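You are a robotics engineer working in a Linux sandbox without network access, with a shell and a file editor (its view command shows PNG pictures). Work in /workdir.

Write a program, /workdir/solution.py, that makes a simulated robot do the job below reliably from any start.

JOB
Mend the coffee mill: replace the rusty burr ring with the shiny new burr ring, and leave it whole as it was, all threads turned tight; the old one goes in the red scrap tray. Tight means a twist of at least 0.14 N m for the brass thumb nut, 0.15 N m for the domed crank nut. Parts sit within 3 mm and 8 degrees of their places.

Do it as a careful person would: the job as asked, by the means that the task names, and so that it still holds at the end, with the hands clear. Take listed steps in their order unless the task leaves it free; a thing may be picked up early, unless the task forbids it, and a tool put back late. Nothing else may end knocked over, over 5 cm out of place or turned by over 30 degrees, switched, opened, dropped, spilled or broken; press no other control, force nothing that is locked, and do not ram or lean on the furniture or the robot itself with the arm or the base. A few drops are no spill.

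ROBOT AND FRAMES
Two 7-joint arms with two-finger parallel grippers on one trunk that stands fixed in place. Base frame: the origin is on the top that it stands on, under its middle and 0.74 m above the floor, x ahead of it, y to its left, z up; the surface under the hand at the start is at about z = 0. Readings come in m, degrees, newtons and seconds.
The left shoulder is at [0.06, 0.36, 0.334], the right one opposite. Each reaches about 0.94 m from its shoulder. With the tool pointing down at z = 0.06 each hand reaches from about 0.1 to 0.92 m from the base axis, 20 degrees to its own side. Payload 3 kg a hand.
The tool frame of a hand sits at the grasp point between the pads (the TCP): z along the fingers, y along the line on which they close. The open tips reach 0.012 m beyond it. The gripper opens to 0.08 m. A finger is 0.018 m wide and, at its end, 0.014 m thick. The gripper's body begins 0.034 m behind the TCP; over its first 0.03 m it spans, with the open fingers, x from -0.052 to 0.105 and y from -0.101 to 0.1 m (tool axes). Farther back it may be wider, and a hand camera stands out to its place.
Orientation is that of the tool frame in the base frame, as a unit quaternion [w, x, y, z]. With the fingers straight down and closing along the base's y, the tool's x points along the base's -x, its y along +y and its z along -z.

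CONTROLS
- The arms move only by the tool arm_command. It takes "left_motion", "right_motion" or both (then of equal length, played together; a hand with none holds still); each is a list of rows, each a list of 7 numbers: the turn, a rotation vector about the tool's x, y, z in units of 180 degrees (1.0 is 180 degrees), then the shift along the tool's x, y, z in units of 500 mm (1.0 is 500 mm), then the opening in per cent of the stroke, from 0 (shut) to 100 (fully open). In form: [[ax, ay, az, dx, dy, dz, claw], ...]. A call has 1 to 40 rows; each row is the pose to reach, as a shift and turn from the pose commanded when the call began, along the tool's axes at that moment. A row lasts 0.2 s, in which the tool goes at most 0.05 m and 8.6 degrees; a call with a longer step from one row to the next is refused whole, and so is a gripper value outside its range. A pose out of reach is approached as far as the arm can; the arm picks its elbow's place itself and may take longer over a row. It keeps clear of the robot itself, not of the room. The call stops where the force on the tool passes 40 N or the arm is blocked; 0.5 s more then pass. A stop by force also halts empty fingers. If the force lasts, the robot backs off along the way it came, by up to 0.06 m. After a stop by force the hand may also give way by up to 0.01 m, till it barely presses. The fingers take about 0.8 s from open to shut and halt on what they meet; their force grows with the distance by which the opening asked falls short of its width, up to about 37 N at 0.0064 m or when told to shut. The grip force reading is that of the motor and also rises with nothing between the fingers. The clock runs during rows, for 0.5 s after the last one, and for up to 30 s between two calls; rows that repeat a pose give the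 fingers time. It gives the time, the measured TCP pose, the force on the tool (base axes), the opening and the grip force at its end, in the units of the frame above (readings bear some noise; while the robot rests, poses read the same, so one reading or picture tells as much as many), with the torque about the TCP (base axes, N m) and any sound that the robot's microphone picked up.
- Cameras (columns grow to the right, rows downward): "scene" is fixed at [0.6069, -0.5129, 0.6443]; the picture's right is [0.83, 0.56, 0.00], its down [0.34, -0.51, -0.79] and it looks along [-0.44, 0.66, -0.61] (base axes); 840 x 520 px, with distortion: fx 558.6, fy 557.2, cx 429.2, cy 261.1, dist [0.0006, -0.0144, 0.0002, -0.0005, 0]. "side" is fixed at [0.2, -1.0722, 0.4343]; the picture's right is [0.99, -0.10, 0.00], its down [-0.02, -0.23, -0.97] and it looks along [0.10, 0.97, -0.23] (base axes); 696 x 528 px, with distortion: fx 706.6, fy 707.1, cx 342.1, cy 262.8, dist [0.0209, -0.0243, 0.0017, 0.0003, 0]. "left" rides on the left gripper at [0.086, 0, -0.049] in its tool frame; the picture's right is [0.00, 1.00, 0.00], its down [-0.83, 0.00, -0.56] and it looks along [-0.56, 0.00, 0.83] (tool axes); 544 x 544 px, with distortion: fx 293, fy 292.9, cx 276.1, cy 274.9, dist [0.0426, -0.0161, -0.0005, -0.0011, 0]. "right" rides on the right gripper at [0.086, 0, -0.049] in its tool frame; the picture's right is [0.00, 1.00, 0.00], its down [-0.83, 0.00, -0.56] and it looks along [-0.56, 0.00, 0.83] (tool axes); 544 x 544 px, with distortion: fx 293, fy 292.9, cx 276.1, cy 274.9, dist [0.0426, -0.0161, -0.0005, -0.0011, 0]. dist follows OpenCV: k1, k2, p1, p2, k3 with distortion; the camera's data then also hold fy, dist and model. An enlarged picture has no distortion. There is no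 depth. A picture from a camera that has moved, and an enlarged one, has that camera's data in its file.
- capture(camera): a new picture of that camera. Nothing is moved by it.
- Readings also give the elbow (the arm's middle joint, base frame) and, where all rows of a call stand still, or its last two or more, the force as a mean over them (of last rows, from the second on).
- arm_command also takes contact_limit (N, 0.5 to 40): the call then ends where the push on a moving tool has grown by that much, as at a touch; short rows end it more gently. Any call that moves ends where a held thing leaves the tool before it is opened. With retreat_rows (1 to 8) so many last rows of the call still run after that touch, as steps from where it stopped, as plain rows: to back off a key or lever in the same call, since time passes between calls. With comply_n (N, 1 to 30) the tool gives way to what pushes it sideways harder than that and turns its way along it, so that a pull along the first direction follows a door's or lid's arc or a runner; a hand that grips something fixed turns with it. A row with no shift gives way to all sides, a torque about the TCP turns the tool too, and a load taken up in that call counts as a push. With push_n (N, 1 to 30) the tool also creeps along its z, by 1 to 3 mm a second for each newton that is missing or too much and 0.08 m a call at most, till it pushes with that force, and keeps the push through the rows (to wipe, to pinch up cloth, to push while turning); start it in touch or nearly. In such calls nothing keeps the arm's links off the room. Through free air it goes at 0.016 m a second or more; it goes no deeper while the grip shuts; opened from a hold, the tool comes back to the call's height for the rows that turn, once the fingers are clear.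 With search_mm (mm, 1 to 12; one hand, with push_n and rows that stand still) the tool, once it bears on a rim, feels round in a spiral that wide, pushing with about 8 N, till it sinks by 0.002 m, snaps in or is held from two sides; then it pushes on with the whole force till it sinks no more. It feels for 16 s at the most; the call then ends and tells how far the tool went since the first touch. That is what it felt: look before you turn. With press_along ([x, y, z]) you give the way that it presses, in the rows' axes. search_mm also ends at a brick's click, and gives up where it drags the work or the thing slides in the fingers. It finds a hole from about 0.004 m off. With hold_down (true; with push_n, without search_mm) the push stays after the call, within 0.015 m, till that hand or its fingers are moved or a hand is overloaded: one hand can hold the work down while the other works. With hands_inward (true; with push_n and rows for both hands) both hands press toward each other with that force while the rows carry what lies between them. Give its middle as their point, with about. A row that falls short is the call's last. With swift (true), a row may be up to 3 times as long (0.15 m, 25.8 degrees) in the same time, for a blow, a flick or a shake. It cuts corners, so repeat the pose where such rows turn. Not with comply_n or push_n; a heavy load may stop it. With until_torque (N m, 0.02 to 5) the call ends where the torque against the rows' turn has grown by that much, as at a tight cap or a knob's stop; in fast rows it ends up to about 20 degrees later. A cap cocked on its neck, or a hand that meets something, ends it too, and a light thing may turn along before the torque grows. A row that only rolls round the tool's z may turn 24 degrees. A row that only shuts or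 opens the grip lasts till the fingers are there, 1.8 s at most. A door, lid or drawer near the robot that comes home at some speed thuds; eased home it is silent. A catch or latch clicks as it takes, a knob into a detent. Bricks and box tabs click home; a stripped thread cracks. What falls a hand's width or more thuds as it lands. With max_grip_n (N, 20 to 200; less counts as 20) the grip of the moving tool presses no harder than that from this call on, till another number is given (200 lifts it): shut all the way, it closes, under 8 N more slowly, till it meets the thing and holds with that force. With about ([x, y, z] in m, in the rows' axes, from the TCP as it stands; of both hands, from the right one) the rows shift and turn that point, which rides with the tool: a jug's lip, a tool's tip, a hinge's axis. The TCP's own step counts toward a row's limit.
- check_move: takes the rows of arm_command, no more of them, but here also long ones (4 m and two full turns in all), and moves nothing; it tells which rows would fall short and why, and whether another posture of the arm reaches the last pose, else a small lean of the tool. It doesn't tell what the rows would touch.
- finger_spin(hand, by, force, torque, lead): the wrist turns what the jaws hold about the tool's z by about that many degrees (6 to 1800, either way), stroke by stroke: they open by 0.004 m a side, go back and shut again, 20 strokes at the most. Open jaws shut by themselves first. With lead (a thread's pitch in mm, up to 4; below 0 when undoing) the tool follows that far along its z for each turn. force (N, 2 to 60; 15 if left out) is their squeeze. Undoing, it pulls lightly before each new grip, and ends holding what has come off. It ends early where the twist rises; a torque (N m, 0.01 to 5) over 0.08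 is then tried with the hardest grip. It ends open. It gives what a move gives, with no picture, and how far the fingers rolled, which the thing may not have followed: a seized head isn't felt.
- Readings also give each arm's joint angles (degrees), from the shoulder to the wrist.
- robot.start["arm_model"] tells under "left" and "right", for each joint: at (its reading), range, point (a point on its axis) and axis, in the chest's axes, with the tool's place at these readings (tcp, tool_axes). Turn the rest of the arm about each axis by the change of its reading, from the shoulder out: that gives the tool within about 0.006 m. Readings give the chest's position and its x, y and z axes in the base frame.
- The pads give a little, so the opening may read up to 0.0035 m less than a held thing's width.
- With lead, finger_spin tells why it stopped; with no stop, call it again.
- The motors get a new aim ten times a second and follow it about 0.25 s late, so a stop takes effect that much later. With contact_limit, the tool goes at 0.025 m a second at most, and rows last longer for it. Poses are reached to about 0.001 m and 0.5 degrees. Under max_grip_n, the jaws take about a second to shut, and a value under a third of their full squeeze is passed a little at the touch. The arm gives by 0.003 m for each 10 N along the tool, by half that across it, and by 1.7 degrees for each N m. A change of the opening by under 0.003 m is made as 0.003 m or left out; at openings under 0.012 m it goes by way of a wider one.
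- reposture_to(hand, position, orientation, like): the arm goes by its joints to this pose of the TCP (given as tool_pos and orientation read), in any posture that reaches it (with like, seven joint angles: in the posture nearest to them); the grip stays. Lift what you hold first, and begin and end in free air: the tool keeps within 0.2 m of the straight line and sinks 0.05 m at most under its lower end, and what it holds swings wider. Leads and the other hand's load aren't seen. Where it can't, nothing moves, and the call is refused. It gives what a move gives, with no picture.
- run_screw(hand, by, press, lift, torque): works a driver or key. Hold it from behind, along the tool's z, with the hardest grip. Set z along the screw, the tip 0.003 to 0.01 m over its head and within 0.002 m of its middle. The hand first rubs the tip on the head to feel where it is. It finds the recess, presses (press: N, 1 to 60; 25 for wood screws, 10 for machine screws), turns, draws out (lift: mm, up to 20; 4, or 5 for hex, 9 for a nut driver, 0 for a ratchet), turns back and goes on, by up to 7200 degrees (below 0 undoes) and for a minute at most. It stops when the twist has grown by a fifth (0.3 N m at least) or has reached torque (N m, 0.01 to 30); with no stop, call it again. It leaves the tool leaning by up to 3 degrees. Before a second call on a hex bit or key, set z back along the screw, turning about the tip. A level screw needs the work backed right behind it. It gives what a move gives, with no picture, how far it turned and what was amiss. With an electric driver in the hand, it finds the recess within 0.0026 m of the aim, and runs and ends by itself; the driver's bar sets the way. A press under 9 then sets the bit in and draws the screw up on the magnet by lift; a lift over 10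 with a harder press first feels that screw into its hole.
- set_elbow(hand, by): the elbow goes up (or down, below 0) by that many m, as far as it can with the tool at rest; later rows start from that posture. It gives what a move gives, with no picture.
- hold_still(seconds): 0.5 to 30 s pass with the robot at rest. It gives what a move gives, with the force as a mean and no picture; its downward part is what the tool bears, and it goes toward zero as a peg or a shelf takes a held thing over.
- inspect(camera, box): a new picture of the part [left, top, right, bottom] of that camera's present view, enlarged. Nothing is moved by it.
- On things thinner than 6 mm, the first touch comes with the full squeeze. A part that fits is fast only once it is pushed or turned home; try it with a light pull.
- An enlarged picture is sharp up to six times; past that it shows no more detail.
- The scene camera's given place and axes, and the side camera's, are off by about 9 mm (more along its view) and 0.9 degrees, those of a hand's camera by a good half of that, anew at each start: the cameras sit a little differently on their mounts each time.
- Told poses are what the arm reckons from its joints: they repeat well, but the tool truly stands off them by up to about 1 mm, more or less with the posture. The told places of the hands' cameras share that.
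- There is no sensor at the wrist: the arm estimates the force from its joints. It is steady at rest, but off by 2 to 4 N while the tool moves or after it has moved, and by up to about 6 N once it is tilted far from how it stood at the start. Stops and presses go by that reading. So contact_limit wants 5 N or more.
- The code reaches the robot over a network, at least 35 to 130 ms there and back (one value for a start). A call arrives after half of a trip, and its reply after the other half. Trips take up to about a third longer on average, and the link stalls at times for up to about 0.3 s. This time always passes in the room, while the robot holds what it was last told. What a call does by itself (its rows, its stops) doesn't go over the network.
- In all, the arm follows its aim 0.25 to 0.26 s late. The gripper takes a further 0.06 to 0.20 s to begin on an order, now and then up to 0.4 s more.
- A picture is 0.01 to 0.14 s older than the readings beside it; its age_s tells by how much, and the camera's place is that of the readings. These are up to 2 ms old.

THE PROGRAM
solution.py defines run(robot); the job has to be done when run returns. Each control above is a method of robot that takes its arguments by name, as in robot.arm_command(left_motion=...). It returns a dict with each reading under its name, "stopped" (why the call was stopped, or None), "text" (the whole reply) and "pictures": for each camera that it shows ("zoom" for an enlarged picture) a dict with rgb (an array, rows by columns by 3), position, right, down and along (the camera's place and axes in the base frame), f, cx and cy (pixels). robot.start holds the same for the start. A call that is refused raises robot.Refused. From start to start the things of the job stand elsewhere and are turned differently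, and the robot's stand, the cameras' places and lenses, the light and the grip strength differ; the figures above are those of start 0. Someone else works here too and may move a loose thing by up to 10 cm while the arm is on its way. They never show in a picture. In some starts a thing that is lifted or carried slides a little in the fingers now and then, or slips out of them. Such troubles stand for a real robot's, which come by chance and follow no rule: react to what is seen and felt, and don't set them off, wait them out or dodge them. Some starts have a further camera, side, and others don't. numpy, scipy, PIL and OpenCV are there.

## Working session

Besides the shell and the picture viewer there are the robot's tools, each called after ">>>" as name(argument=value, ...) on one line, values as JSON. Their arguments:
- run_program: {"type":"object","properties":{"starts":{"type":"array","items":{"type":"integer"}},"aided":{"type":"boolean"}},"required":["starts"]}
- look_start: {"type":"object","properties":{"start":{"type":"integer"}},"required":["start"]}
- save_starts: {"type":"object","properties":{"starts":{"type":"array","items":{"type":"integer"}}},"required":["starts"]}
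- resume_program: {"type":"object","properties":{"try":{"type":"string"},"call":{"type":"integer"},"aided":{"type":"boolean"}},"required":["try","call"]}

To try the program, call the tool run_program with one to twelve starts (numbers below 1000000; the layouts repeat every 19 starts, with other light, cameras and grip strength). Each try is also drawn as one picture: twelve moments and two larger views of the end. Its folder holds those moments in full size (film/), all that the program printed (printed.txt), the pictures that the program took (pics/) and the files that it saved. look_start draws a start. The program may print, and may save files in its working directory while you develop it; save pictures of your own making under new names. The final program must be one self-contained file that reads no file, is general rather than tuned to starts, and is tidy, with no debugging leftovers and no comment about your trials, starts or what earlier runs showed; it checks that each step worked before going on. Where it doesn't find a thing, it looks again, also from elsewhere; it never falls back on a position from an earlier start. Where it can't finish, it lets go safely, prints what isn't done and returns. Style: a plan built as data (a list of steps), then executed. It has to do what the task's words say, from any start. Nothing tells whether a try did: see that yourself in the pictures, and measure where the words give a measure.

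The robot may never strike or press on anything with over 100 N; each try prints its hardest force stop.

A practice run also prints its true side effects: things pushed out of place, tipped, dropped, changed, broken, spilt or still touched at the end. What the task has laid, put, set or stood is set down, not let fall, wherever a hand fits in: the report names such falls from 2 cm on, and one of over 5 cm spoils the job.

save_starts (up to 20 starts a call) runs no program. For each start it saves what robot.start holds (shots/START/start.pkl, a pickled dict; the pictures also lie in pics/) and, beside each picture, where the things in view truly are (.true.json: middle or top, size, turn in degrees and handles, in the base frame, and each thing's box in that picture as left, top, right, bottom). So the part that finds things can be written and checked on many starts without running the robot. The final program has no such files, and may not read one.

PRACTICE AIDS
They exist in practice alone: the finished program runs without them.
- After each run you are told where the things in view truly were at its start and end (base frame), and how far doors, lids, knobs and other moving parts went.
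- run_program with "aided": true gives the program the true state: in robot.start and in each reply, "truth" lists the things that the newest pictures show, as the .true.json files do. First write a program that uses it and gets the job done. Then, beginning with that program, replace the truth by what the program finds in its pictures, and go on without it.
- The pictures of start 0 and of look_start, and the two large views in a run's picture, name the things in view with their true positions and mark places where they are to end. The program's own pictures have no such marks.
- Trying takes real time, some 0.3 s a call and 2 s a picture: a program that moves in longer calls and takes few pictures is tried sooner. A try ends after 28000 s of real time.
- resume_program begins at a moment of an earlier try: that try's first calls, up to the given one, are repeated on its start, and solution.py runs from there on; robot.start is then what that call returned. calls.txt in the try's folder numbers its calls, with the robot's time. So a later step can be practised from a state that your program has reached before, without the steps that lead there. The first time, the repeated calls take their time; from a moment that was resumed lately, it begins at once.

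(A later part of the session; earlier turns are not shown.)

```bash
cd /workdir; cat dev/a3_sight.py dev/a4_search.py
```

```text
# ---------------------------------------------------------------- matching shapes to pictures

LENS_DIP = 34.23
NOMINAL_MOUNT = Pose((0.0861, 0, -0.0497), turn('y', -LENS_DIP) @ turn('z', 90))
MOUNT_PLAY = np.array([0.004, 0.004, 0.007, 0.01, 0.01, 0.01])
ON_TABLE = np.array([0.02, 0.02, 0, 0, 0, 0.3])


class View:
    """An undistorted picture of the hand camera, with the tool pose, the fingers and their load at that moment."""

    def __init__(self, picture, hand, mount):
        self.image = picture['rgb'].astype(np.float32)
        self.f, self.centre = picture['f'], np.array([picture['cx'], picture['cy']])
        axes = Rotation.from_matrix(np.array([picture['right'], picture['down'], picture['along']]).T).as_matrix()
        self.tool = Pose(picture['position'], axes) @ NOMINAL_MOUNT.inv()
        self.hand, self.mount = hand.placed(self.tool), mount
        self.soft = cv2.GaussianBlur(16 * np.sqrt(self.image + 6), (0, 0), 1.0)

    @property
    def camera(self):
        return self.tool @ self.mount

    def pixels(self, points, camera=None):
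        local = (camera or self.camera).into(points)
        return self.centre + self.f * local[..., :2] / np.maximum(local[..., 2:], 1e-3)

    def holds(self, pixels, border=3):
        return ((pixels > border) & (pixels < np.array(self.image.shape[1::-1]) - 1 - border)).all(-1)

    def outline(self, shape, others=Shape(), spacing=6.0):
        """Points along the edges of a placed shape that show here, and the directions across them in the picture."""
        eye = self.camera.p
        a, b, first, second = shape.edges.transpose(1, 0, 2)
        front = [((eye - a) * normal).sum(1) > 0 for normal in (first, second)]
        shown = (front[0] != front[1]) | (front[0] & ((first * second).sum(1) < 0.5))
        a, b = a[shown], b[shown]
        span = self.pixels(b) - self.pixels(a)
        ends = np.cumsum(np.minimum(np.linalg.norm(span, axis=1), 2000) + 1e-9)
        along = np.arange(spacing / 2, ends[-1] if len(ends) else 0, spacing)
        edge = np.searchsorted(ends, along)
        share = (ends[edge] - along) / np.diff(ends, prepend=0)[edge]
        points, across = a[edge] + share[:, None] * (b - a)[edge], unit(span[edge, ::-1] * [1, -1])
        inside = self.holds(self.pixels(points))
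        points, across = points[inside], across[inside]
        seen = ~(shape + others + self.hand).hides(points, eye)
        return points[seen], across[seen]

    def edge_offsets(self, pixels, across, reach):
        """For each pixel: how far across the likeliest edge lies, and how sure (0 to 1) that edge is."""
        steps = np.arange(-np.ceil(reach) - 2, np.ceil(reach) + 3)
        line = pixels[:, None] + steps[:, None] * across[:, None]
        profile = 0
        for side in (-2, 0, 2):
            at = (line + side * (across[:, ::-1] * [1, -1])[:, None]).astype(np.float32)
            profile = profile + cv2.remap(self.soft, at, None, cv2.INTER_LINEAR, borderMode=cv2.BORDER_REPLICATE) / 3
        slope = np.linalg.norm(profile[:, 2:] - profile[:, :-2], axis=2) / 2
        before, here, after = slope[:, :-2], slope[:, 1:-1], slope[:, 2:]
        sure = np.where((here >= before) & (here > after), here ** 2 / (here ** 2 + 36), 0)
        rows = np.arange(len(pixels))
        best = (sure * here ** 0.3 * np.exp(-0.5 * (steps[2:-2] / (0.7 * reach)) ** 2)).argmax(1)
        before, here, after = before[rows, best], here[rows, best], after[rows, best]
        return steps[2:-2][best] + 0.5 * (after - before) / np.maximum(2 * here - before - after, 1e-6), sure[rows, best]


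def match(views, shape, pose, freedom, reach, others=Shape(), mount_play=np.zeros(6)):
    """Moves a shape (and, given mount_play, the camera on the hand) till its edges lie on those of the pictures.

    freedom is the expected error of the pose along and about its own axes, reach how far off (m) an edge may be at
    first. Gives the pose and the share of the shape's edges that the pictures bear out.
    """
    spread, mount = np.r_[freedom, mount_play], views[0].mount
    free, state, support = np.flatnonzero(spread), np.zeros(12), 0.0
    for gap in np.r_[np.geomspace(reach, 0.0006, 7), 0.0005, 0.0005]:
        now = pose.nudged(state[:6])
        slopes, misses, weights, borne = [], [], [], []
        for view in views:
            view.mount = mount.nudged(state[6:])
            points, across = view.outline(shape.placed(now), others)
            if not len(points):
                continue
            pixels = view.pixels(points)
            span = max(2.5, gap * view.f / np.median(np.linalg.norm(points - view.camera.p, axis=1)))
            offset, sure = view.edge_offsets(pixels, across, span)
            moved = [view.pixels(pose.nudged(trial[:6]).out(now.into(points)), view.tool @ mount.nudged(trial[6:]))
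                     for trial in state + 1e-5 * np.eye(12)[free]]
            slopes.append(((moved - pixels) * across).sum(2).T / 1e-5 / span)
            misses.append(offset / span)
            weights.append(sure)
            borne.extend(sure * (np.abs(offset) < 0.6 * span))
        if len(borne) < 12:
            return now, 0.0
        slopes, misses, weights, step = np.concatenate(slopes), np.concatenate(misses), np.concatenate(weights), np.zeros(len(free))
        for _ in range(4):
            weighted = slopes.T * weights / (1 + ((misses - slopes @ step) / 0.35) ** 2)
            step = np.linalg.solve(weighted @ slopes + np.diag(spread[free] ** -2.0),
                                   weighted @ misses - state[free] / spread[free] ** 2)
        state[free] += step
        support = float(np.mean(borne))
    for view in views:
        view.mount = mount.nudged(state[6:])
    return pose.nudged(state[:6]), support


# ---------------------------------------------------------------- finding things by their colours

CELL = 0.004
PLAN_X, PLAN_Y = np.arange(-0.14, 0.8, CELL), np.arange(-0.62, 0.62, CELL)
PLAN_GRID = np.stack(np.meshgrid(PLAN_X, PLAN_Y, indexing='ij'), -1)


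def ramp(values, low, high):
    return np.clip((values - low) / (high - low), 0, 1)


def colour_maps(view):
    """How much (0 to 1) each pixel of a wide view has each colour, judged against the table top."""
    rgb = cv2.GaussianBlur(view.image, (0, 0), 1.0) + 4
    rgb /= np.median(rgb[60:330, 100:444].reshape(-1, 3), axis=0)
    value, spread = rgb.max(2), np.ptp(rgb, axis=2) + 1e-6
    hue = (rgb[..., 1] - rgb[..., 2]) / spread + 2 * (rgb[..., 0] < 0.9 * value)
    vivid = ramp(spread / value, 0.18, 0.33)
    bare = (1 - vivid) * ramp(value, 0.35, 0.55)
    red, brass = vivid * ramp(hue, 0.25, 0.15), vivid * ramp(hue, 0.5, 0.6) * ramp(hue, 1.2, 1.0)
    return {'bare': bare, 'filled': 1 - bare, 'dark': ramp(value, 0.8, 0.4), 'red': red, 'brass': brass,
            'brown': vivid * ramp(hue, 0.15, 0.25) * ramp(hue, 0.65, 0.55)}


def covered(view, shape, margin=3):
    """The pixels that a placed shape takes up."""
    mask = np.zeros(view.image.shape[:2], np.uint8)
    for corners, _ in shape.pieces:
        ahead = corners[view.camera.into(corners)[:, 2] > 0.01]
        if len(ahead) > 2:
            cv2.fillConvexPoly(mask, cv2.convexHull(view.pixels(ahead).astype(np.int32)), 1)
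    return cv2.dilate(mask, np.ones((2 * margin + 1,) * 2, np.uint8)) > 0


def colour_search(views, probes, period, others=Shape(), count=3):
    """The likeliest places (score up to 1, pose) of a thing, given as (colour, weight, height, outline points) probes."""
    yaws = np.arange(0, period, 3.0) if period else [0.0]
    sights = [(view, colour_maps(view), ~covered(view, others + view.hand)) for view in views]
    scores = np.ones((len(yaws), len(PLAN_X), len(PLAN_Y)), np.float32)
    for colour, weight, z, points in probes:
        level, votes = np.dstack([PLAN_GRID, np.full(PLAN_GRID.shape[:2], z)]), 0
        for view, colours, seen in sights:
            votes = votes + cv2.remap(np.dstack([colours[colour] * seen, seen]).astype(np.float32),
                                      view.pixels(level).astype(np.float32), None, cv2.INTER_LINEAR)
        border = int(np.linalg.norm(points, axis=1).max() / CELL) + 2
        agreement = np.pad((votes[..., 0] + 0.02) / (votes[..., 1] + 0.05), border)
        for score, yaw in zip(scores, yaws):
            cells = border + np.rint(points @ turn('z', yaw)[:2, :2].T / CELL).astype(int)
            mean = sum(agreement[i:i + len(PLAN_X), j:j + len(PLAN_Y)] for i, j in cells) / len(cells)
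            score *= mean ** (weight / sum(probe[1] for probe in probes))
    found, best = [], cv2.GaussianBlur(scores.max(0), (0, 0), 0.7)
    for _ in range(count):
        i, j = np.unravel_index(best.argmax(), best.shape)
        found.append((float(best[i, j]), standing(vec(*PLAN_GRID[i, j]), yaws[scores[:, i, j].argmax()])))
        best[np.linalg.norm(PLAN_GRID - PLAN_GRID[i, j], axis=2) < 0.035] = 0
    return found


def rim(length, width, step=0.015):
    """Points along the sides of an oblong."""
    corners = oblong(length, width)
    return np.concatenate([np.linspace(a, b, int(np.linalg.norm(b - a) / step) + 1, endpoint=False)
                           for a, b in zip(corners, np.roll(corners, -1, 0))])


def on_page(colour, weight, up, across):
    """A probe on the leaning page of the leaflet, `up` from its lower edge."""
    return colour, weight, 0.883 * up, np.array([(x, 0.469 * up) for x in across])


BOX_COLOURS = [('filled', 2, PLATE_TOP, rim(0.116, 0.116)), ('filled', 2, 0.008, rim(0.124, 0.124)),
               ('brown', 1, PLATE_TOP, rim(0.1, 0.1)), ('bare', 1, PLATE_TOP, rim(0.144, 0.144))]
TRAY_COLOURS = [('red', 1, 0.022, rim(0.118, 0.088)), ('red', 1, 0.004, rim(0.06, 0.04)), ('bare', 1, 0.022, rim(0.146, 0.116))]
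RING_COLOURS = [('dark', 2, 0.018, disc(0.005, 6)), ('bare', 1, 0.022, disc(0.018, 12)), ('bare', 1, 0, disc(0.042, 16))]
RUSTY_RING_COLOURS = [('filled', 1, 0.022, disc(0.018, 12)), ('brown', 1, 0.022, disc(0.018, 12)), ('bare', 1, 0, disc(0.042, 16))]
THUMB_NUT_COLOURS = [('brass', 2, 0.012, disc(0.006, 6)), ('bare', 1, 0, disc(0.028, 12))]
DOME_NUT_COLOURS = [('dark', 2, 0.008, disc(0.01, 8)), ('bare', 1, 0, disc(0.028, 12))]
CRANK_COLOURS = [('dark', 1, 0.004, np.linspace((0, 0), (0.06, 0), 8)), ('brown', 1, 0.03, disc(0.005, 4) + [KNOB_REACH, 0]),
                 ('bare', 1, 0, rim(0.14, 0.056) + [0.04, 0])]
HOPPER_COLOURS = [('dark', 1, 0.005, np.array([(x, 0) for x in (-0.075, -0.06, -0.045, 0.045, 0.06, 0.075)])),
                  ('filled', 1, 0.04, disc(0.022, 8)), ('bare', 1, 0, rim(0.19, 0.11))]
LEAFLET_COLOURS = [on_page('brown', 2, 0.034, (-0.12, -0.102, -0.084, 0.072, 0.095, 0.118)),
                   on_page('brown', 2, 0.06, (-0.12, -0.102, -0.084, 0.072, 0.095, 0.112)),
                   on_page('bare', 2, 0.04, (-0.19, -0.15, -0.055, 0, 0.048, 0.145, 0.19)),
                   on_page('brown', 1, 0.124, (-0.165, -0.14, -0.064, -0.04)),
                   on_page('bare', 1, 0.124, (-0.195, -0.102, 0, 0.115, 0.155)),
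                   on_page('brown', 1, 0.208, (-0.165, -0.14, -0.06, -0.04, 0.02, 0.08, 0.14, 0.165)),
                   on_page('bare', 1, 0.235, (-0.19, -0.102, -0.008, 0.112, 0.195))]
```

```bash
cd /workdir; cat dev/a5_reach.py dev/a6_arm.py
```

```text
# ---------------------------------------------------------------- reach and clearance

class Chain:
    """Forward and inverse kinematics of one arm, for many postures at once."""

    def __init__(self, start, side):
        model = start['arm_model'][side]
        chest = Pose(start['chest position'], np.array(start['chest axes']).T)
        self.at, self.limits = np.radians(model['at']), np.radians(model['range'])
        self.points, self.axes = chest.out(model['point']), unit(np.array(model['axis']) @ chest.R.T)
        self.tcp = chest @ Pose(model['tcp'], Rotation.from_matrix(np.array(model['tool_axes']).T).as_matrix())
        self.shoulder = self.points[0]

    def forward(self, Q):
        R, t = np.tile(np.eye(3), (len(Q), 1, 1)), np.zeros((len(Q), 3))
        points, axes = [], []
        for i, (point, axis) in enumerate(zip(self.points, self.axes)):
            points.append(R @ point + t)
            axes.append(R @ axis)
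            K, a = np.cross(np.eye(3), axis), (Q[:, i] - self.at[i])[:, None, None]
            R = R @ (np.eye(3) + np.sin(a) * K + (1 - np.cos(a)) * (K @ K))
            t = points[-1] - R @ point
        return R @ self.tcp.p + t, R @ self.tcp.R, np.stack(points, 1), np.stack(axes, 1)

    def solve(self, goal, Q, rounds=25):
        """Postures near Q that reach the goal, and which of them do."""
        for _ in range(rounds):
            p, R, points, axes = self.forward(Q)
            error = np.c_[goal.p - p, 0.3 * rotvec(goal.R @ R.transpose(0, 2, 1))]
            reached = np.linalg.norm(error, axis=1) < 5e-4
            if reached.all():
                break
            J = np.concatenate([np.cross(axes, p[:, None] - points), 0.3 * axes], 2)
            step = (J @ np.linalg.solve(J.transpose(0, 2, 1) @ J + 1e-4 * np.eye(6), error[..., None]))[..., 0]
            step *= np.minimum(1, 0.5 / (np.abs(step).max(1, keepdims=True) + 1e-9))
            Q = np.clip(Q + step, self.limits[:, 0], self.limits[:, 1])
        return Q, reached

    def seeds(self, goal):
        """Elbow-up postures with several swivels, wrist bends and rolls, as starts for solve."""
        facing = np.radians(bearing(goal.p - self.shoulder)) * np.sign(self.axes[0][2])
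        return np.array([[facing - s, 0.3, s, 2.1, w, 0.7, r] for s in (-0.7, 0.0, 0.5, 1.0)
                         for w in (-1.6, 0.0, 1.6) for r in (-2.9, -0.8, 1.3)])

    def slack(self, Q):
        """Degrees left to the nearest joint limit."""
        return np.degrees(np.minimum(Q - self.limits[:, 0], self.limits[:, 1] - Q).min(1))

    def balls(self, Q):
        """Centres of the balls (radii LINK_RADII) that stand for the links from the upper arm to the wrist."""
        p, R, points, axes = self.forward(Q)
        shoulder, upper, elbow, wrist = points[:, 0], points[:, 2], points[:, 3], points[:, 4]
        back = -R[:, :, 2]
        bend = elbow + unit(np.cross(axes[:, 3], axes[:, 4])) * 0.0825
        bend = wrist + axes[:, 4] * ((bend - wrist) * axes[:, 4]).sum(1, keepdims=True)
        return np.stack([0.5 * (shoulder + upper), upper, elbow, bend, 0.67 * bend + 0.33 * wrist,
                         0.33 * bend + 0.67 * wrist, wrist, p + 0.24 * back, p + 0.19 * back, p + 0.14 * back], 1)


LINK_RADII = np.array([0.07, 0.08, 0.1, 0.075, 0.065, 0.075, 0.085, 0.055, 0.055, 0.048])
MAST = (lathe((0.047, 0), (0.047, 0.1), sides=12) + prism(oblong(0.162, 0.05), 0.085, 0.118).at(-0.009, 0) +
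        rod(vec(0, 0, 0.1), vec(-0.16, 0, 1.0), 0.022))
PEDESTAL = (prism(oblong(0.16, 0.19), 0, 0.08).at(-0.08, 0) + lathe((0.095, 0), (0.095, 0.15), sides=12) +
            lathe((0.07, 0.15), (0.07, 0.4), sides=12))
BACK_WALL = prism(oblong(0.4, 2.0), 0, 1.2).at(0.89, 0)


def hand_balls(width, load=Shape()):
    """The gripper, its camera and what it holds, as balls (x, y, z, radius) in the tool frame."""
    balls = [(0, y, z, 0.023) for y in np.linspace(-0.08, 0.08, 9) for z in (-0.055, -0.085)]
    balls += [(0.091, 0, -0.064, 0.021), (0.06, 0, -0.085, 0.01), (-0.04, 0, -0.058, 0.018), (-0.04, 0, -0.074, 0.018)]
    balls += [(0, -0.065, -0.127, 0.03), (0, 0.07, -0.118, 0.02)]
    for side in (-1, 1):
        balls += [(0, side * (width / 2 + 0.007), 0.002, 0.01), (0, side * (width / 2 + 0.016), -0.022, 0.012)]
    for corners, _ in load.pieces:
        balls += [(*corner, 0.002) for corner in corners[::1 + len(corners) // 12]]
    return np.array(balls)


def between(start, goal, shift, angle):
    """Poses along the straight way from start to goal, in steps of at most shift and angle."""
    count = int(max(1, np.ceil(np.linalg.norm(goal.p - start.p) / shift), np.ceil(start.angle_to(goal) / angle - 1e-6)))
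    return [start.toward(goal, (i + 1) / count) for i in range(count)]


Route = namedtuple('Route', 'merit path posture choice')
COMFORTABLE = 1.87


class Planner:
    """Finds postures in which the working arm follows a path, clear of the robot itself and of the things."""

    def __init__(self, chain):
        self.chain, self.body = chain, MAST
        self.own_pedestal = PEDESTAL.at(*chain.shoulder[:2])

    def mind(self, idle_chain, joints):
        """Takes in how the other arm stands."""
        _, _, points, axes = idle_chain.forward(joints[None])
        shoulder, across = idle_chain.shoulder, 0.11 * axes[0, 1]
        self.body = (MAST + PEDESTAL.at(*shoulder[:2]) + rod(shoulder - across, shoulder + across, 0.07) +
                     rod(shoulder, points[0, 3], 0.07))

    def link_room(self, Q, things):
        balls = self.chain.balls(Q)
        room = np.minimum((self.body + BACK_WALL + things).distance(balls), balls[..., 2])
        room[:, 5:] = np.minimum(room[:, 5:], self.own_pedestal.distance(balls[:, 5:]))
        return (room - LINK_RADII).min(1)

    def hand_room(self, poses, balls, things):
        centres = np.array([pose.out(balls[:, :3]) for pose in poses])
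        return ((self.body + self.own_pedestal + BACK_WALL + things).distance(centres) - balls[:, 3]).min()

    def swing_room(self, start, goal, balls, things):
        """The least clearance on the way by the joints from one posture to another."""
        Q = np.linspace(start, goal, 24)
        p, R, _, _ = self.chain.forward(Q)
        return min(self.link_room(Q, things).min(), self.hand_room(map(Pose, p, R), balls, things), p[:, 2].min() - 0.1)

    def follow(self, path, balls, things, hand_things):
        """The merit (up to 2) of a path and the best posture to begin it in, or None."""
        poses = path[:1] + [pose for a, b in zip(path, path[1:]) for pose in between(a, b, 0.05, 24)]
        room = self.hand_room(poses, balls, hand_things)
        if room < 0.002:
            return None
        first, reached = self.chain.solve(path[0], self.chain.seeds(path[0]), 30)
        first = first[reached]
        Q, trail = first, []
        for pose in poses:
            if not len(Q):
                return None
            Q, reached = self.chain.solve(pose, Q, 8)
            kept = reached & (self.chain.slack(Q) > 2)
            first, Q, trail = first[kept], Q[kept], [step[kept] for step in trail + [Q]]
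        if not len(Q):
            return None
        flat = np.concatenate(trail)
        slack = self.chain.slack(flat).reshape(len(trail), -1).min(0)
        room = np.minimum(room, self.link_room(flat, things).reshape(len(trail), -1).min(0))
        merit = np.minimum(slack / 15, 1) + np.minimum(room / 0.025, 1) - np.abs(first[:, [2, 4]]) @ [0.35, 0.1]
        best = np.where(room > 0, merit, -9).argmax()
        return (merit[best], first[best]) if room[best] > 0 else None

    def routes(self, options, balls, things, hand_things):
        """The usable ones of some (drawback, path, choice) options, best first; the search ends at a comfortable one."""
        routes = []
        for drawback, path, choice in sorted(options, key=lambda option: option[0]):
            if routes and routes[0].merit > COMFORTABLE - drawback:
                break
            followed = self.follow(path, balls, things, hand_things)
            if followed:
                routes = sorted(routes + [Route(followed[0] - drawback, path, followed[1], choice)], key=lambda route: -route.merit)
        return routes


# ---------------------------------------------------------------- driving an arm

ROW_SHIFT, ROW_TURN, ROW_ROLL, MAX_ROWS, FULL_OPENING = 0.04, 8.0, 23.9, 40, 0.08


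class Trouble(Exception):
    """A step did not go as planned."""


class Arm:
    """One arm: its last readings, the pose it was last told (aim), its moves and its camera."""

    def __init__(self, robot, side):
        self.robot, self.side, self.chain = robot, side, Chain(robot.start, side)
        self.note(robot.start)
        self.aim, self.opening, self.mount = self.pose, min(self.width, FULL_OPENING), NOMINAL_MOUNT
        self.lens = robot.start['pictures'][side]

    def note(self, reply):
        w, x, y, z = reply[self.side + '_orientation']
        self.pose = Pose(reply[self.side + '_tool_pos'], Rotation.from_quat([x, y, z, w]).as_matrix())
        self.joints = np.radians(reply[self.side + '_joint angles'])
        self.width = reply[self.side + '_gripper_width']
        self.force = np.array(reply[self.side + '_ft_force'])
        self.torque = np.array(reply[self.side + '_wrist_torque'])
        self.stopped = reply.get('stopped') or ('out of reach' if 'out of reach' in reply.get('text', '') else None)

    @property
    def sag(self):
        """How far the tool stands above (or below) its aim."""
        return self.pose.p[2] - self.aim.p[2]

    def rows(self, path):
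        rows = []
        for pose, opening in path:
            local = self.aim.inv() @ pose
            rows.append([*(rotvec(local.R) / np.pi).tolist(), *(local.p / 0.5).tolist(),
                         float(100 * min(opening / FULL_OPENING, 1))])
        return {self.side + '_motion': rows}

    def reaches(self, poses):
        """Whether the robot says that it can pass through these poses from where it stands."""
        return 'fall short' not in self.robot.check_move(**self.rows([(pose, self.opening) for pose in poses]))['text']

    def play(self, path, **limits):
        """Runs a list of (pose, opening) and tells whether it ran to its end."""
        for first in range(0, len(path), MAX_ROWS):
            part = path[first:first + MAX_ROWS]
            self.note(self.robot.arm_command(**self.rows(part), **limits))
            self.aim, self.opening = part[-1]
            if self.stopped:
                self.aim = self.pose
                return False
        return True

    def go(self, goal, opening=None, shift=ROW_SHIFT, rest=0, **limits):
        local = self.aim.inv() @ goal
        rolls_only = np.abs(np.r_[local.p[:2], local.R[:2, 2]]).max() < 1e-7
        poses = between(self.aim, goal, shift, ROW_ROLL if rolls_only else ROW_TURN) + [goal] * rest
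        return self.play([(pose, self.opening if opening is None else opening) for pose in poses], **limits)

    def grip(self, opening):
        return self.play([(self.aim, opening)])

    def feel_in(self):
        """Presses the held thing down and feels round in a spiral till it sinks."""
        self.play([(self.aim, 0)] * 3, push_n=8, search_mm=3, press_along=(-self.aim.R[2]).tolist())
        self.aim = self.pose

    def swing(self, goal, joints):
        """Goes by the joints to a pose in free air; tells whether the robot agreed to."""
        x, y, z, w = Rotation.from_matrix(goal.R).as_quat().tolist()
        try:
            self.note(self.robot.reposture_to(hand=self.side, position=goal.p.tolist(), orientation=[w, x, y, z],
                                              like=np.degrees(joints).tolist()))
        except self.robot.Refused:
            return False
        self.aim = self.pose if self.stopped else goal
        return True

    def insist(self, done):
        if not done:
            raise Trouble(f'the {self.side} arm was stopped: {self.stopped}')

    def look(self, point=None, size=0.0, load=Shape()):
        """A picture of `size` m round a point, or of all that the camera sees; the load may hide some of it."""
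        side = len(self.lens['rgb'])
        middle, half = np.full(2, side / 2), side / 2
        if point is not None:
            x, y, depth = (self.pose @ self.mount).into(point)
            half = np.clip(self.lens['f'] * size / 2 / max(depth, 0.02), side / 12, half)
            middle = [self.lens['cx'], self.lens['cy']] + self.lens['f'] * np.array([x, y]) / max(depth, 0.02)
        left, top = np.clip(middle - half, 0, side - 2 * half).astype(int).tolist()
        box = [left, top, left + int(2 * half), top + int(2 * half)]
        picture = self.robot.inspect(camera=self.side, box=box)['pictures']['zoom']
        return View(picture, finger_shape(self.width) + load, self.mount)
```

```bash
cd /workdir; cat dev/a7_things.py dev/a8_worker.py
```

```text
# ---------------------------------------------------------------- the things of the job

PITCH, THREAD_LENGTH = 0.001, 0.006

# hold: the tool in the part's frame; fits: whether the part can go into the mill in this grip
Grip = namedtuple('Grip', 'hold width drawback fits', defaults=[0.0, True])
# twist: what counts as tight (N m); floor: the rise under which the hand does not follow the nut down;
# sectors: (lowest, highest) tool yaws in the mill's frame that leave room for strokes
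Thread = namedtuple('Thread', 'twist floor sectors')
# period: the turn after which it looks the same (0: round); spins: the turns that leave it as good as it was;
# entry: how far over its seat it is clear of the spindle or stud; play: how far over it it may be let go
Kind = namedtuple('Kind', 'shape colours period spins grips entry play thread', defaults=[(0,), (), 0.0, 0.0, None])

ANY_SPIN = range(0, 360, 15)
RING_KIND = Kind(RING, RING_COLOURS, 180, (0, 180),
                 [Grip(tool(vec(0.006, 0, 0.024), 0, 45), 0.036)] +
                 [Grip(tool(0.017 * UP, yaw, tilt), 0.044 if yaw else 0.036, 0.8 + 0.003 * abs(tilt), False)
                  for yaw in (0, 45, 75, 105, 135) for tilt in (0, -22, 20, 35)], 0.096, 0.004)
HOPPER_KIND = Kind(HOPPER, HOPPER_COLOURS, 180, (0,), [Grip(tool(0.055 * UP, yaw), 0.0638) for yaw in ANY_SPIN], 0.089, 0.0035)
CRANK_KIND = Kind(CRANK, CRANK_COLOURS, 360, (0,),
                  [Grip(tool(0.014 * UP, yaw), 0.0193, 0.001 * abs(yaw)) for yaw in (0, 15, -15, 180, 165, -165)], 0.032, 0.005)
THUMB_NUT_KIND = Kind(THUMB_NUT, THUMB_NUT_COLOURS, 0, ANY_SPIN, [Grip(tool(0.0135 * UP, 0), 0.0209)], 0.018, 0.002, Thread(
    0.14, 0.0055, [(middle + low, middle + high) for middle in (STUD_BEARING, STUD_BEARING + 180)
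                   for low, high in product(np.linspace(-47.5, 47.5, 5), repeat=2) if low < high]))
DOME_NUT_KIND = Kind(DOME_NUT, DOME_NUT_COLOURS, 0, ANY_SPIN, [Grip(tool(0.0133 * UP, 0), 0.023)], 0.018, 0.002, Thread(
    0.15, 0.0, [(low, low + span) for span in (167, 119, 71, 47) for low in range(0, 360, 20)]))


class Thing:
    """A thing on the table, or a part with its seat in the mill's frame."""

    def __init__(self, name, kind, seat=None, fitted=False):
        self.name, self.kind, self.seat, self.fitted = name, kind, seat, fitted
        self.pose, self.met, self.known, self.rise = None, False, False, 0.0
        corners = kind.shape.corners
        self.middle = (corners.min(0) + corners.max(0)) / 2
        self.radius = np.linalg.norm(corners - self.middle, axis=1).max()

    @property
    def lift(self):
        """How far over its seated place the fingers take it on the mill."""
        return max(self.rise, self.kind.thread.floor) if self.kind.thread else self.rise


class Scene:
    """Where the things are believed to be."""

    def __init__(self):
        self.mill = Thing('coffee mill', Kind(BOX, BOX_COLOURS, 90))
        self.tray = Thing('scrap tray', Kind(TRAY, TRAY_COLOURS, 180))
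        self.leaflet = Thing('leaflet', Kind(LEAFLET, LEAFLET_COLOURS, 360))
        parts = [Thing('domed nut', DOME_NUT_KIND, standing(0.161 * UP), True),
                 Thing('crank', CRANK_KIND, standing(0.147 * UP), True),
                 Thing('first thumb nut', THUMB_NUT_KIND, standing(STUDS[0] + 0.095 * UP), True),
                 Thing('second thumb nut', THUMB_NUT_KIND, standing(STUDS[1] + 0.095 * UP), True),
                 Thing('hopper', HOPPER_KIND, standing(PLATE_TOP * UP, STUD_BEARING), True),
                 Thing('rusty burr ring', RING_KIND._replace(colours=RUSTY_RING_COLOURS), standing(0.082 * UP), True),
                 Thing('new burr ring', RING_KIND, standing(0.082 * UP))]
        self.things = {thing.name: thing for thing in [self.mill, self.tray, self.leaflet] + parts}

    def pose(self, thing):
        return self.mill.pose @ thing.seat.raised(thing.rise) if thing.fitted else thing.pose

    def shape(self, thing, without=None):
        """A thing's shape in its own frame; the mill's takes in the parts that are on it."""
        parts = [part for part in self.things.values() if part.fitted and thing is self.mill and part is not without]
        return sum((part.kind.shape.placed(part.seat.raised(part.rise)) for part in parts), thing.kind.shape)

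    @property
    def loose(self):
        """The things that stand on the table."""
        return [thing for thing in self.things.values() if thing.pose and not thing.fitted]

    def bulk(self, *without):
        """The shape of all that stands on the table but for some things."""
        return sum((self.shape(thing).placed(thing.pose) for thing in self.loose if thing not in without), Shape())


# ---------------------------------------------------------------- moving about and looking

TRAVEL_HEIGHT, OVERVIEW_HEIGHT, HOVER = 0.26, 0.46, 0.06
OVERVIEW_PLACES = [vec(0.27, -0.15), vec(0.27, 0.19), vec(0.42, 0.0), vec(0.2, 0.03), vec(0.4, 0.36), vec(0.42, -0.36)]
GOOD_COLOUR, GOOD_MATCH = 0.7, 0.33
ROUND_ON_TABLE = ON_TABLE * [1, 1, 1, 1, 1, 0]

# inside: the part in the tool's frame; seen: the same as the last picture showed it
Load = namedtuple('Load', 'part grip inside seen')


class Worker:
    """The right arm with its camera: it gets about the table and keeps the scene up to date."""

    def __init__(self, robot):
        self.arm, self.idle = Arm(robot, 'right'), Arm(robot, 'left')
        self.scene, self.planner = Scene(), Planner(self.arm.chain)
        self.load, self.way_out = None, []
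        self.overviews, self.bare = [], np.zeros(PLAN_GRID.shape[:2], bool)

    @property
    def load_shape(self):
        return self.load.part.kind.shape.placed(self.load.inside) if self.load else Shape()

    def balls(self, width=None):
        return hand_balls(self.arm.width if width is None else width, self.load_shape)

    def stow_idle_arm(self, away):
        """Folds the left arm up, pointing to a bearing."""
        joints = np.radians([[-np.clip(away, 100, 160), 25, 0, 50, 0, 95, 0]])
        p, R, _, _ = self.idle.chain.forward(joints)
        self.idle.swing(Pose(p[0], R[0]), joints[0])
        self.planner.mind(self.idle.chain, self.idle.joints)

    def rise(self, height=TRAVEL_HEIGHT):
        """Backs out the way the hand came, and goes up to a height."""
        arm = self.arm
        while self.way_out:
            step = self.way_out[-1] - arm.aim.p
            if step[2] > 0.002:
                arm.insist(arm.go(arm.aim.shifted(step if np.hypot(*step[:2]) > 0.02 else step * UP)) or arm.stopped == 'out of reach')
            self.way_out.pop()
        if arm.aim.p[2] < height - 0.002:
            arm.insist(arm.go(arm.aim.at_height(height)) or arm.stopped == 'out of reach')

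    def ease_wrist(self):
        """Rolls the hand away from the ends of its range."""
        arm = self.arm
        excess = np.degrees(arm.joints[6] - arm.chain.limits[6].mean())
        arm.go(arm.aim @ Pose(0 * UP, turn('z', np.clip(excess, -30, 30))))

    def travel(self, route):
        """Goes up, over the things and to the first pose of a route."""
        arm, chain, things = self.arm, self.arm.chain, self.scene.bulk()
        self.rise()
        detours = []
        for aside, height in product((0, 0.08), TRAVEL_HEIGHT + np.array([0, 0.06, 0.12, 0.18])):
            over = route.path[0].at_height(max(height, route.path[0].p[2])).shifted(aside * heading(-50))
            start, up = chain.solve(arm.aim.at_height(max(height, arm.aim.p[2])), arm.joints[None])
            goal, reached = chain.solve(over, route.posture[None])
            if up[0] and reached[0]:
                room = self.planner.swing_room(start[0], goal[0], self.balls(), things)
                detours.append((-min(room, 0.03), len(detours), height, over, goal[0]))
        for _, _, height, over, posture in sorted(detours):
            self.rise(height)
            if arm.swing(over, posture):
                arm.insist(not arm.stopped)
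                return arm.go(route.path[0]) or arm.insist(arm.stopped == 'out of reach')
        self.rise(min(arm.aim.p[2] + 0.04, OVERVIEW_HEIGHT))
        self.ease_wrist()
        return False

    def begin(self, options, width=None, spared=()):
        """Brings the tool to the start of the best of some paths; the hand may come close to the spared things."""
        for _ in range(8):
            routes = self.planner.routes(options, self.balls(width), self.scene.bulk(), self.scene.bulk(*spared))
            if not routes:
                break
            path = routes[0].path
            if self.travel(routes[0]) and self.arm.reaches(path):
                self.way_out = [pose.p for pose in path[:np.argmin([pose.p[2] for pose in path])]]
                return routes[0]
            options = [option for option in options if option[1] is not path]
        raise Trouble('the hand finds no way there')

    def go_over(self, place):
        """Holds the camera high over a place, looking down."""
        self.begin([(0.004 * abs(yaw - 10) + 0.46 - height + 2 * short,
                     [tool(vec(*place[:2], height) + (0.06 - short) * heading(yaw), yaw, 22 - 140 * short)], None)
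                    for yaw in range(-80, 131, 30) for height in (OVERVIEW_HEIGHT, 0.38) for short in (0, 0.15)])
        self.arm.insist(self.arm.go(self.arm.aim, None if self.load else FULL_OPENING))

    def in_the_way(self, thing=None):
        """All that may hide a thing."""
        return self.scene.bulk(thing) + self.planner.body + self.planner.own_pedestal

    def look_at(self, thing, pose=None):
        return self.arm.look((pose or self.scene.pose(thing)).out(thing.middle), 1.7 * thing.radius + 0.03, self.load_shape)

    def best_match(self, thing, views, guesses, reach):
        shape, others = self.scene.shape(thing), self.in_the_way(thing)
        freedom = ON_TABLE if thing.kind.period else ROUND_ON_TABLE
        pose, _ = max((match(views, shape, guess, freedom, reach, others) for guess in guesses), key=lambda found: found[1])
        return match(views, shape, pose, freedom, 0.002, others)

    def guesses(self, thing):
        """Places in the overviews that have a thing's colours."""
        period = 0 if thing.radius < 0.04 else thing.kind.period
        found = colour_search(self.overviews, thing.kind.colours, period, self.in_the_way(thing))
        return [guess for score, guess in found if score > GOOD_COLOUR]

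    def identify(self, thing, guess):
        """Looks closely at a place and notes the thing's pose if it is there."""
        self.go_over(guess.p)
        period = thing.kind.period or 360
        spins = range(0, period, 20) if thing.kind.period and thing.radius < 0.04 else range(0, 360, period)
        if thing.met and thing.radius > 0.04:
            spins = [thing.pose.yaw - guess.yaw + wrap(guess.yaw - thing.pose.yaw, period)]
        pose, support = self.best_match(thing, [self.look_at(thing, guess)], [guess.spun(spin) for spin in spins], 0.007)
        if support > GOOD_MATCH:
            thing.pose, thing.known, thing.met = pose, True, True
        return thing.known

    def find(self, thing, afresh=True):
        """Searches for a thing: over the place where it last was, then from other places."""
        thing.known = False
        if afresh:
            self.overviews = []
        if thing.met and self.identify(thing, thing.pose):
            return
        for place in [None] * (not afresh) + ([thing.pose.p] if thing.pose else []) + OVERVIEW_PLACES:
            if place is not None:
                self.go_over(place)
                self.overviews.append(self.arm.look(load=self.load_shape))
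            if any(self.identify(thing, guess) for guess in self.guesses(thing)):
                return
        raise Trouble(f'the {thing.name} was not found')

    def views_from(self, poses, thing):
        views = []
        for pose in poses:
            self.arm.insist(self.arm.go(pose, rest=1))
            views.append(self.look_at(thing))
        return views

    def measure(self, thing, poses):
        """Looks at a thing from some poses and notes where exactly it is; it has to be about where it was believed."""
        views = self.views_from(poses, thing)
        pose, support = self.best_match(thing, views, [thing.pose], 0.005)
        if support < GOOD_MATCH + 0.2:
            shifted = [thing.pose.shifted(0.007 * heading(way)).spun(spin) for way in range(0, 360, 90) for spin in (-6, 6)]
            pose, support = self.best_match(thing, views, [pose] + shifted, 0.007)
        thing.known = support > GOOD_MATCH
        if not thing.known:
            raise Trouble(f'the {thing.name} is not where it was')
        moved = level_gap(pose.p, thing.pose.p) > 0.008 or pose.angle_to(thing.pose) > 12
        thing.pose = pose
        if moved:
            raise Trouble(f'the {thing.name} has moved')

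    def calibrate(self):
        """Finds how the camera sits on the hand from three views of the whole mill."""
        arm, mill, views = self.arm, self.scene.mill, []
        facing = bearing(mill.pose.p - arm.chain.shoulder)
        route = self.begin([(0.002 * abs(first + 30) + 0.01 * (70 - step) + 2 * (height - 0.24),
                             [tool(mill.pose.p + height * UP, facing + first + i * step) for i in range(3)], None)
                            for first in range(-90, 61, 30) for step in (70, 50) for height in (0.24, 0.29)])
        for pose in route.path:
            arm.insist(arm.go(pose, rest=1))
            views.append(arm.look(mill.pose.p + 0.12 * UP, 0.23))
        for shift in [0 * UP] + [reach * heading(way) for reach in (0.008, 0.016) for way in range(0, 360, 60)]:
            fits = []
            for spin in range(0, 360, 90):
                pose = mill.pose.shifted(shift).spun(spin)
                for view in views:
                    view.mount = NOMINAL_MOUNT
                for reach in (0.024, 0.012, 0.004):
                    pose, support = match(views, self.scene.shape(mill), pose, ON_TABLE, reach, mount_play=MOUNT_PLAY)
                fits.append((support, pose, views[0].mount))
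            support, pose, mount = max(fits, key=lambda fit: fit[0])
            if support > 0.55:
                mill.pose, arm.mount = pose, mount
                return
        raise Trouble('the camera could not be set up on the mill')

    def survey(self):
        """Puts the left arm away, finds the things and sets up the camera."""
        scene = self.scene
        if not self.overviews:
            self.idle.go(self.idle.aim.raised(0.06))
            self.rise(0.44)
            self.stow_idle_arm(140)
        self.overviews, scene.mill.met = [], False
        for place in OVERVIEW_PLACES:
            self.go_over(place)
            self.overviews.append(self.arm.look())
            for thing in (scene.mill, scene.leaflet):
                thing.pose = (self.guesses(thing) or [None])[0]
            if len(self.overviews) > 1 and scene.mill.pose and scene.leaflet.pose:
                break
        self.find(scene.mill, afresh=False)
        self.stow_idle_arm(bearing(scene.mill.pose.p - self.idle.chain.shoulder) + 180)
        self.calibrate()
        for view in self.overviews:
            view.mount = self.arm.mount
            bare = (colour_maps(view)['bare'] > 0.5) & ~covered(view, view.hand)
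            pixels = view.pixels(np.dstack([PLAN_GRID, np.zeros(self.bare.shape)])).astype(np.float32)
            self.bare |= cv2.remap(bare.astype(np.uint8), pixels, None, cv2.INTER_NEAREST) > 0
        scene.leaflet.pose = (self.guesses(scene.leaflet) or [scene.leaflet.pose])[0]
        self.find(scene.tray, afresh=False)
        self.find(scene.things['new burr ring'], afresh=False)
```

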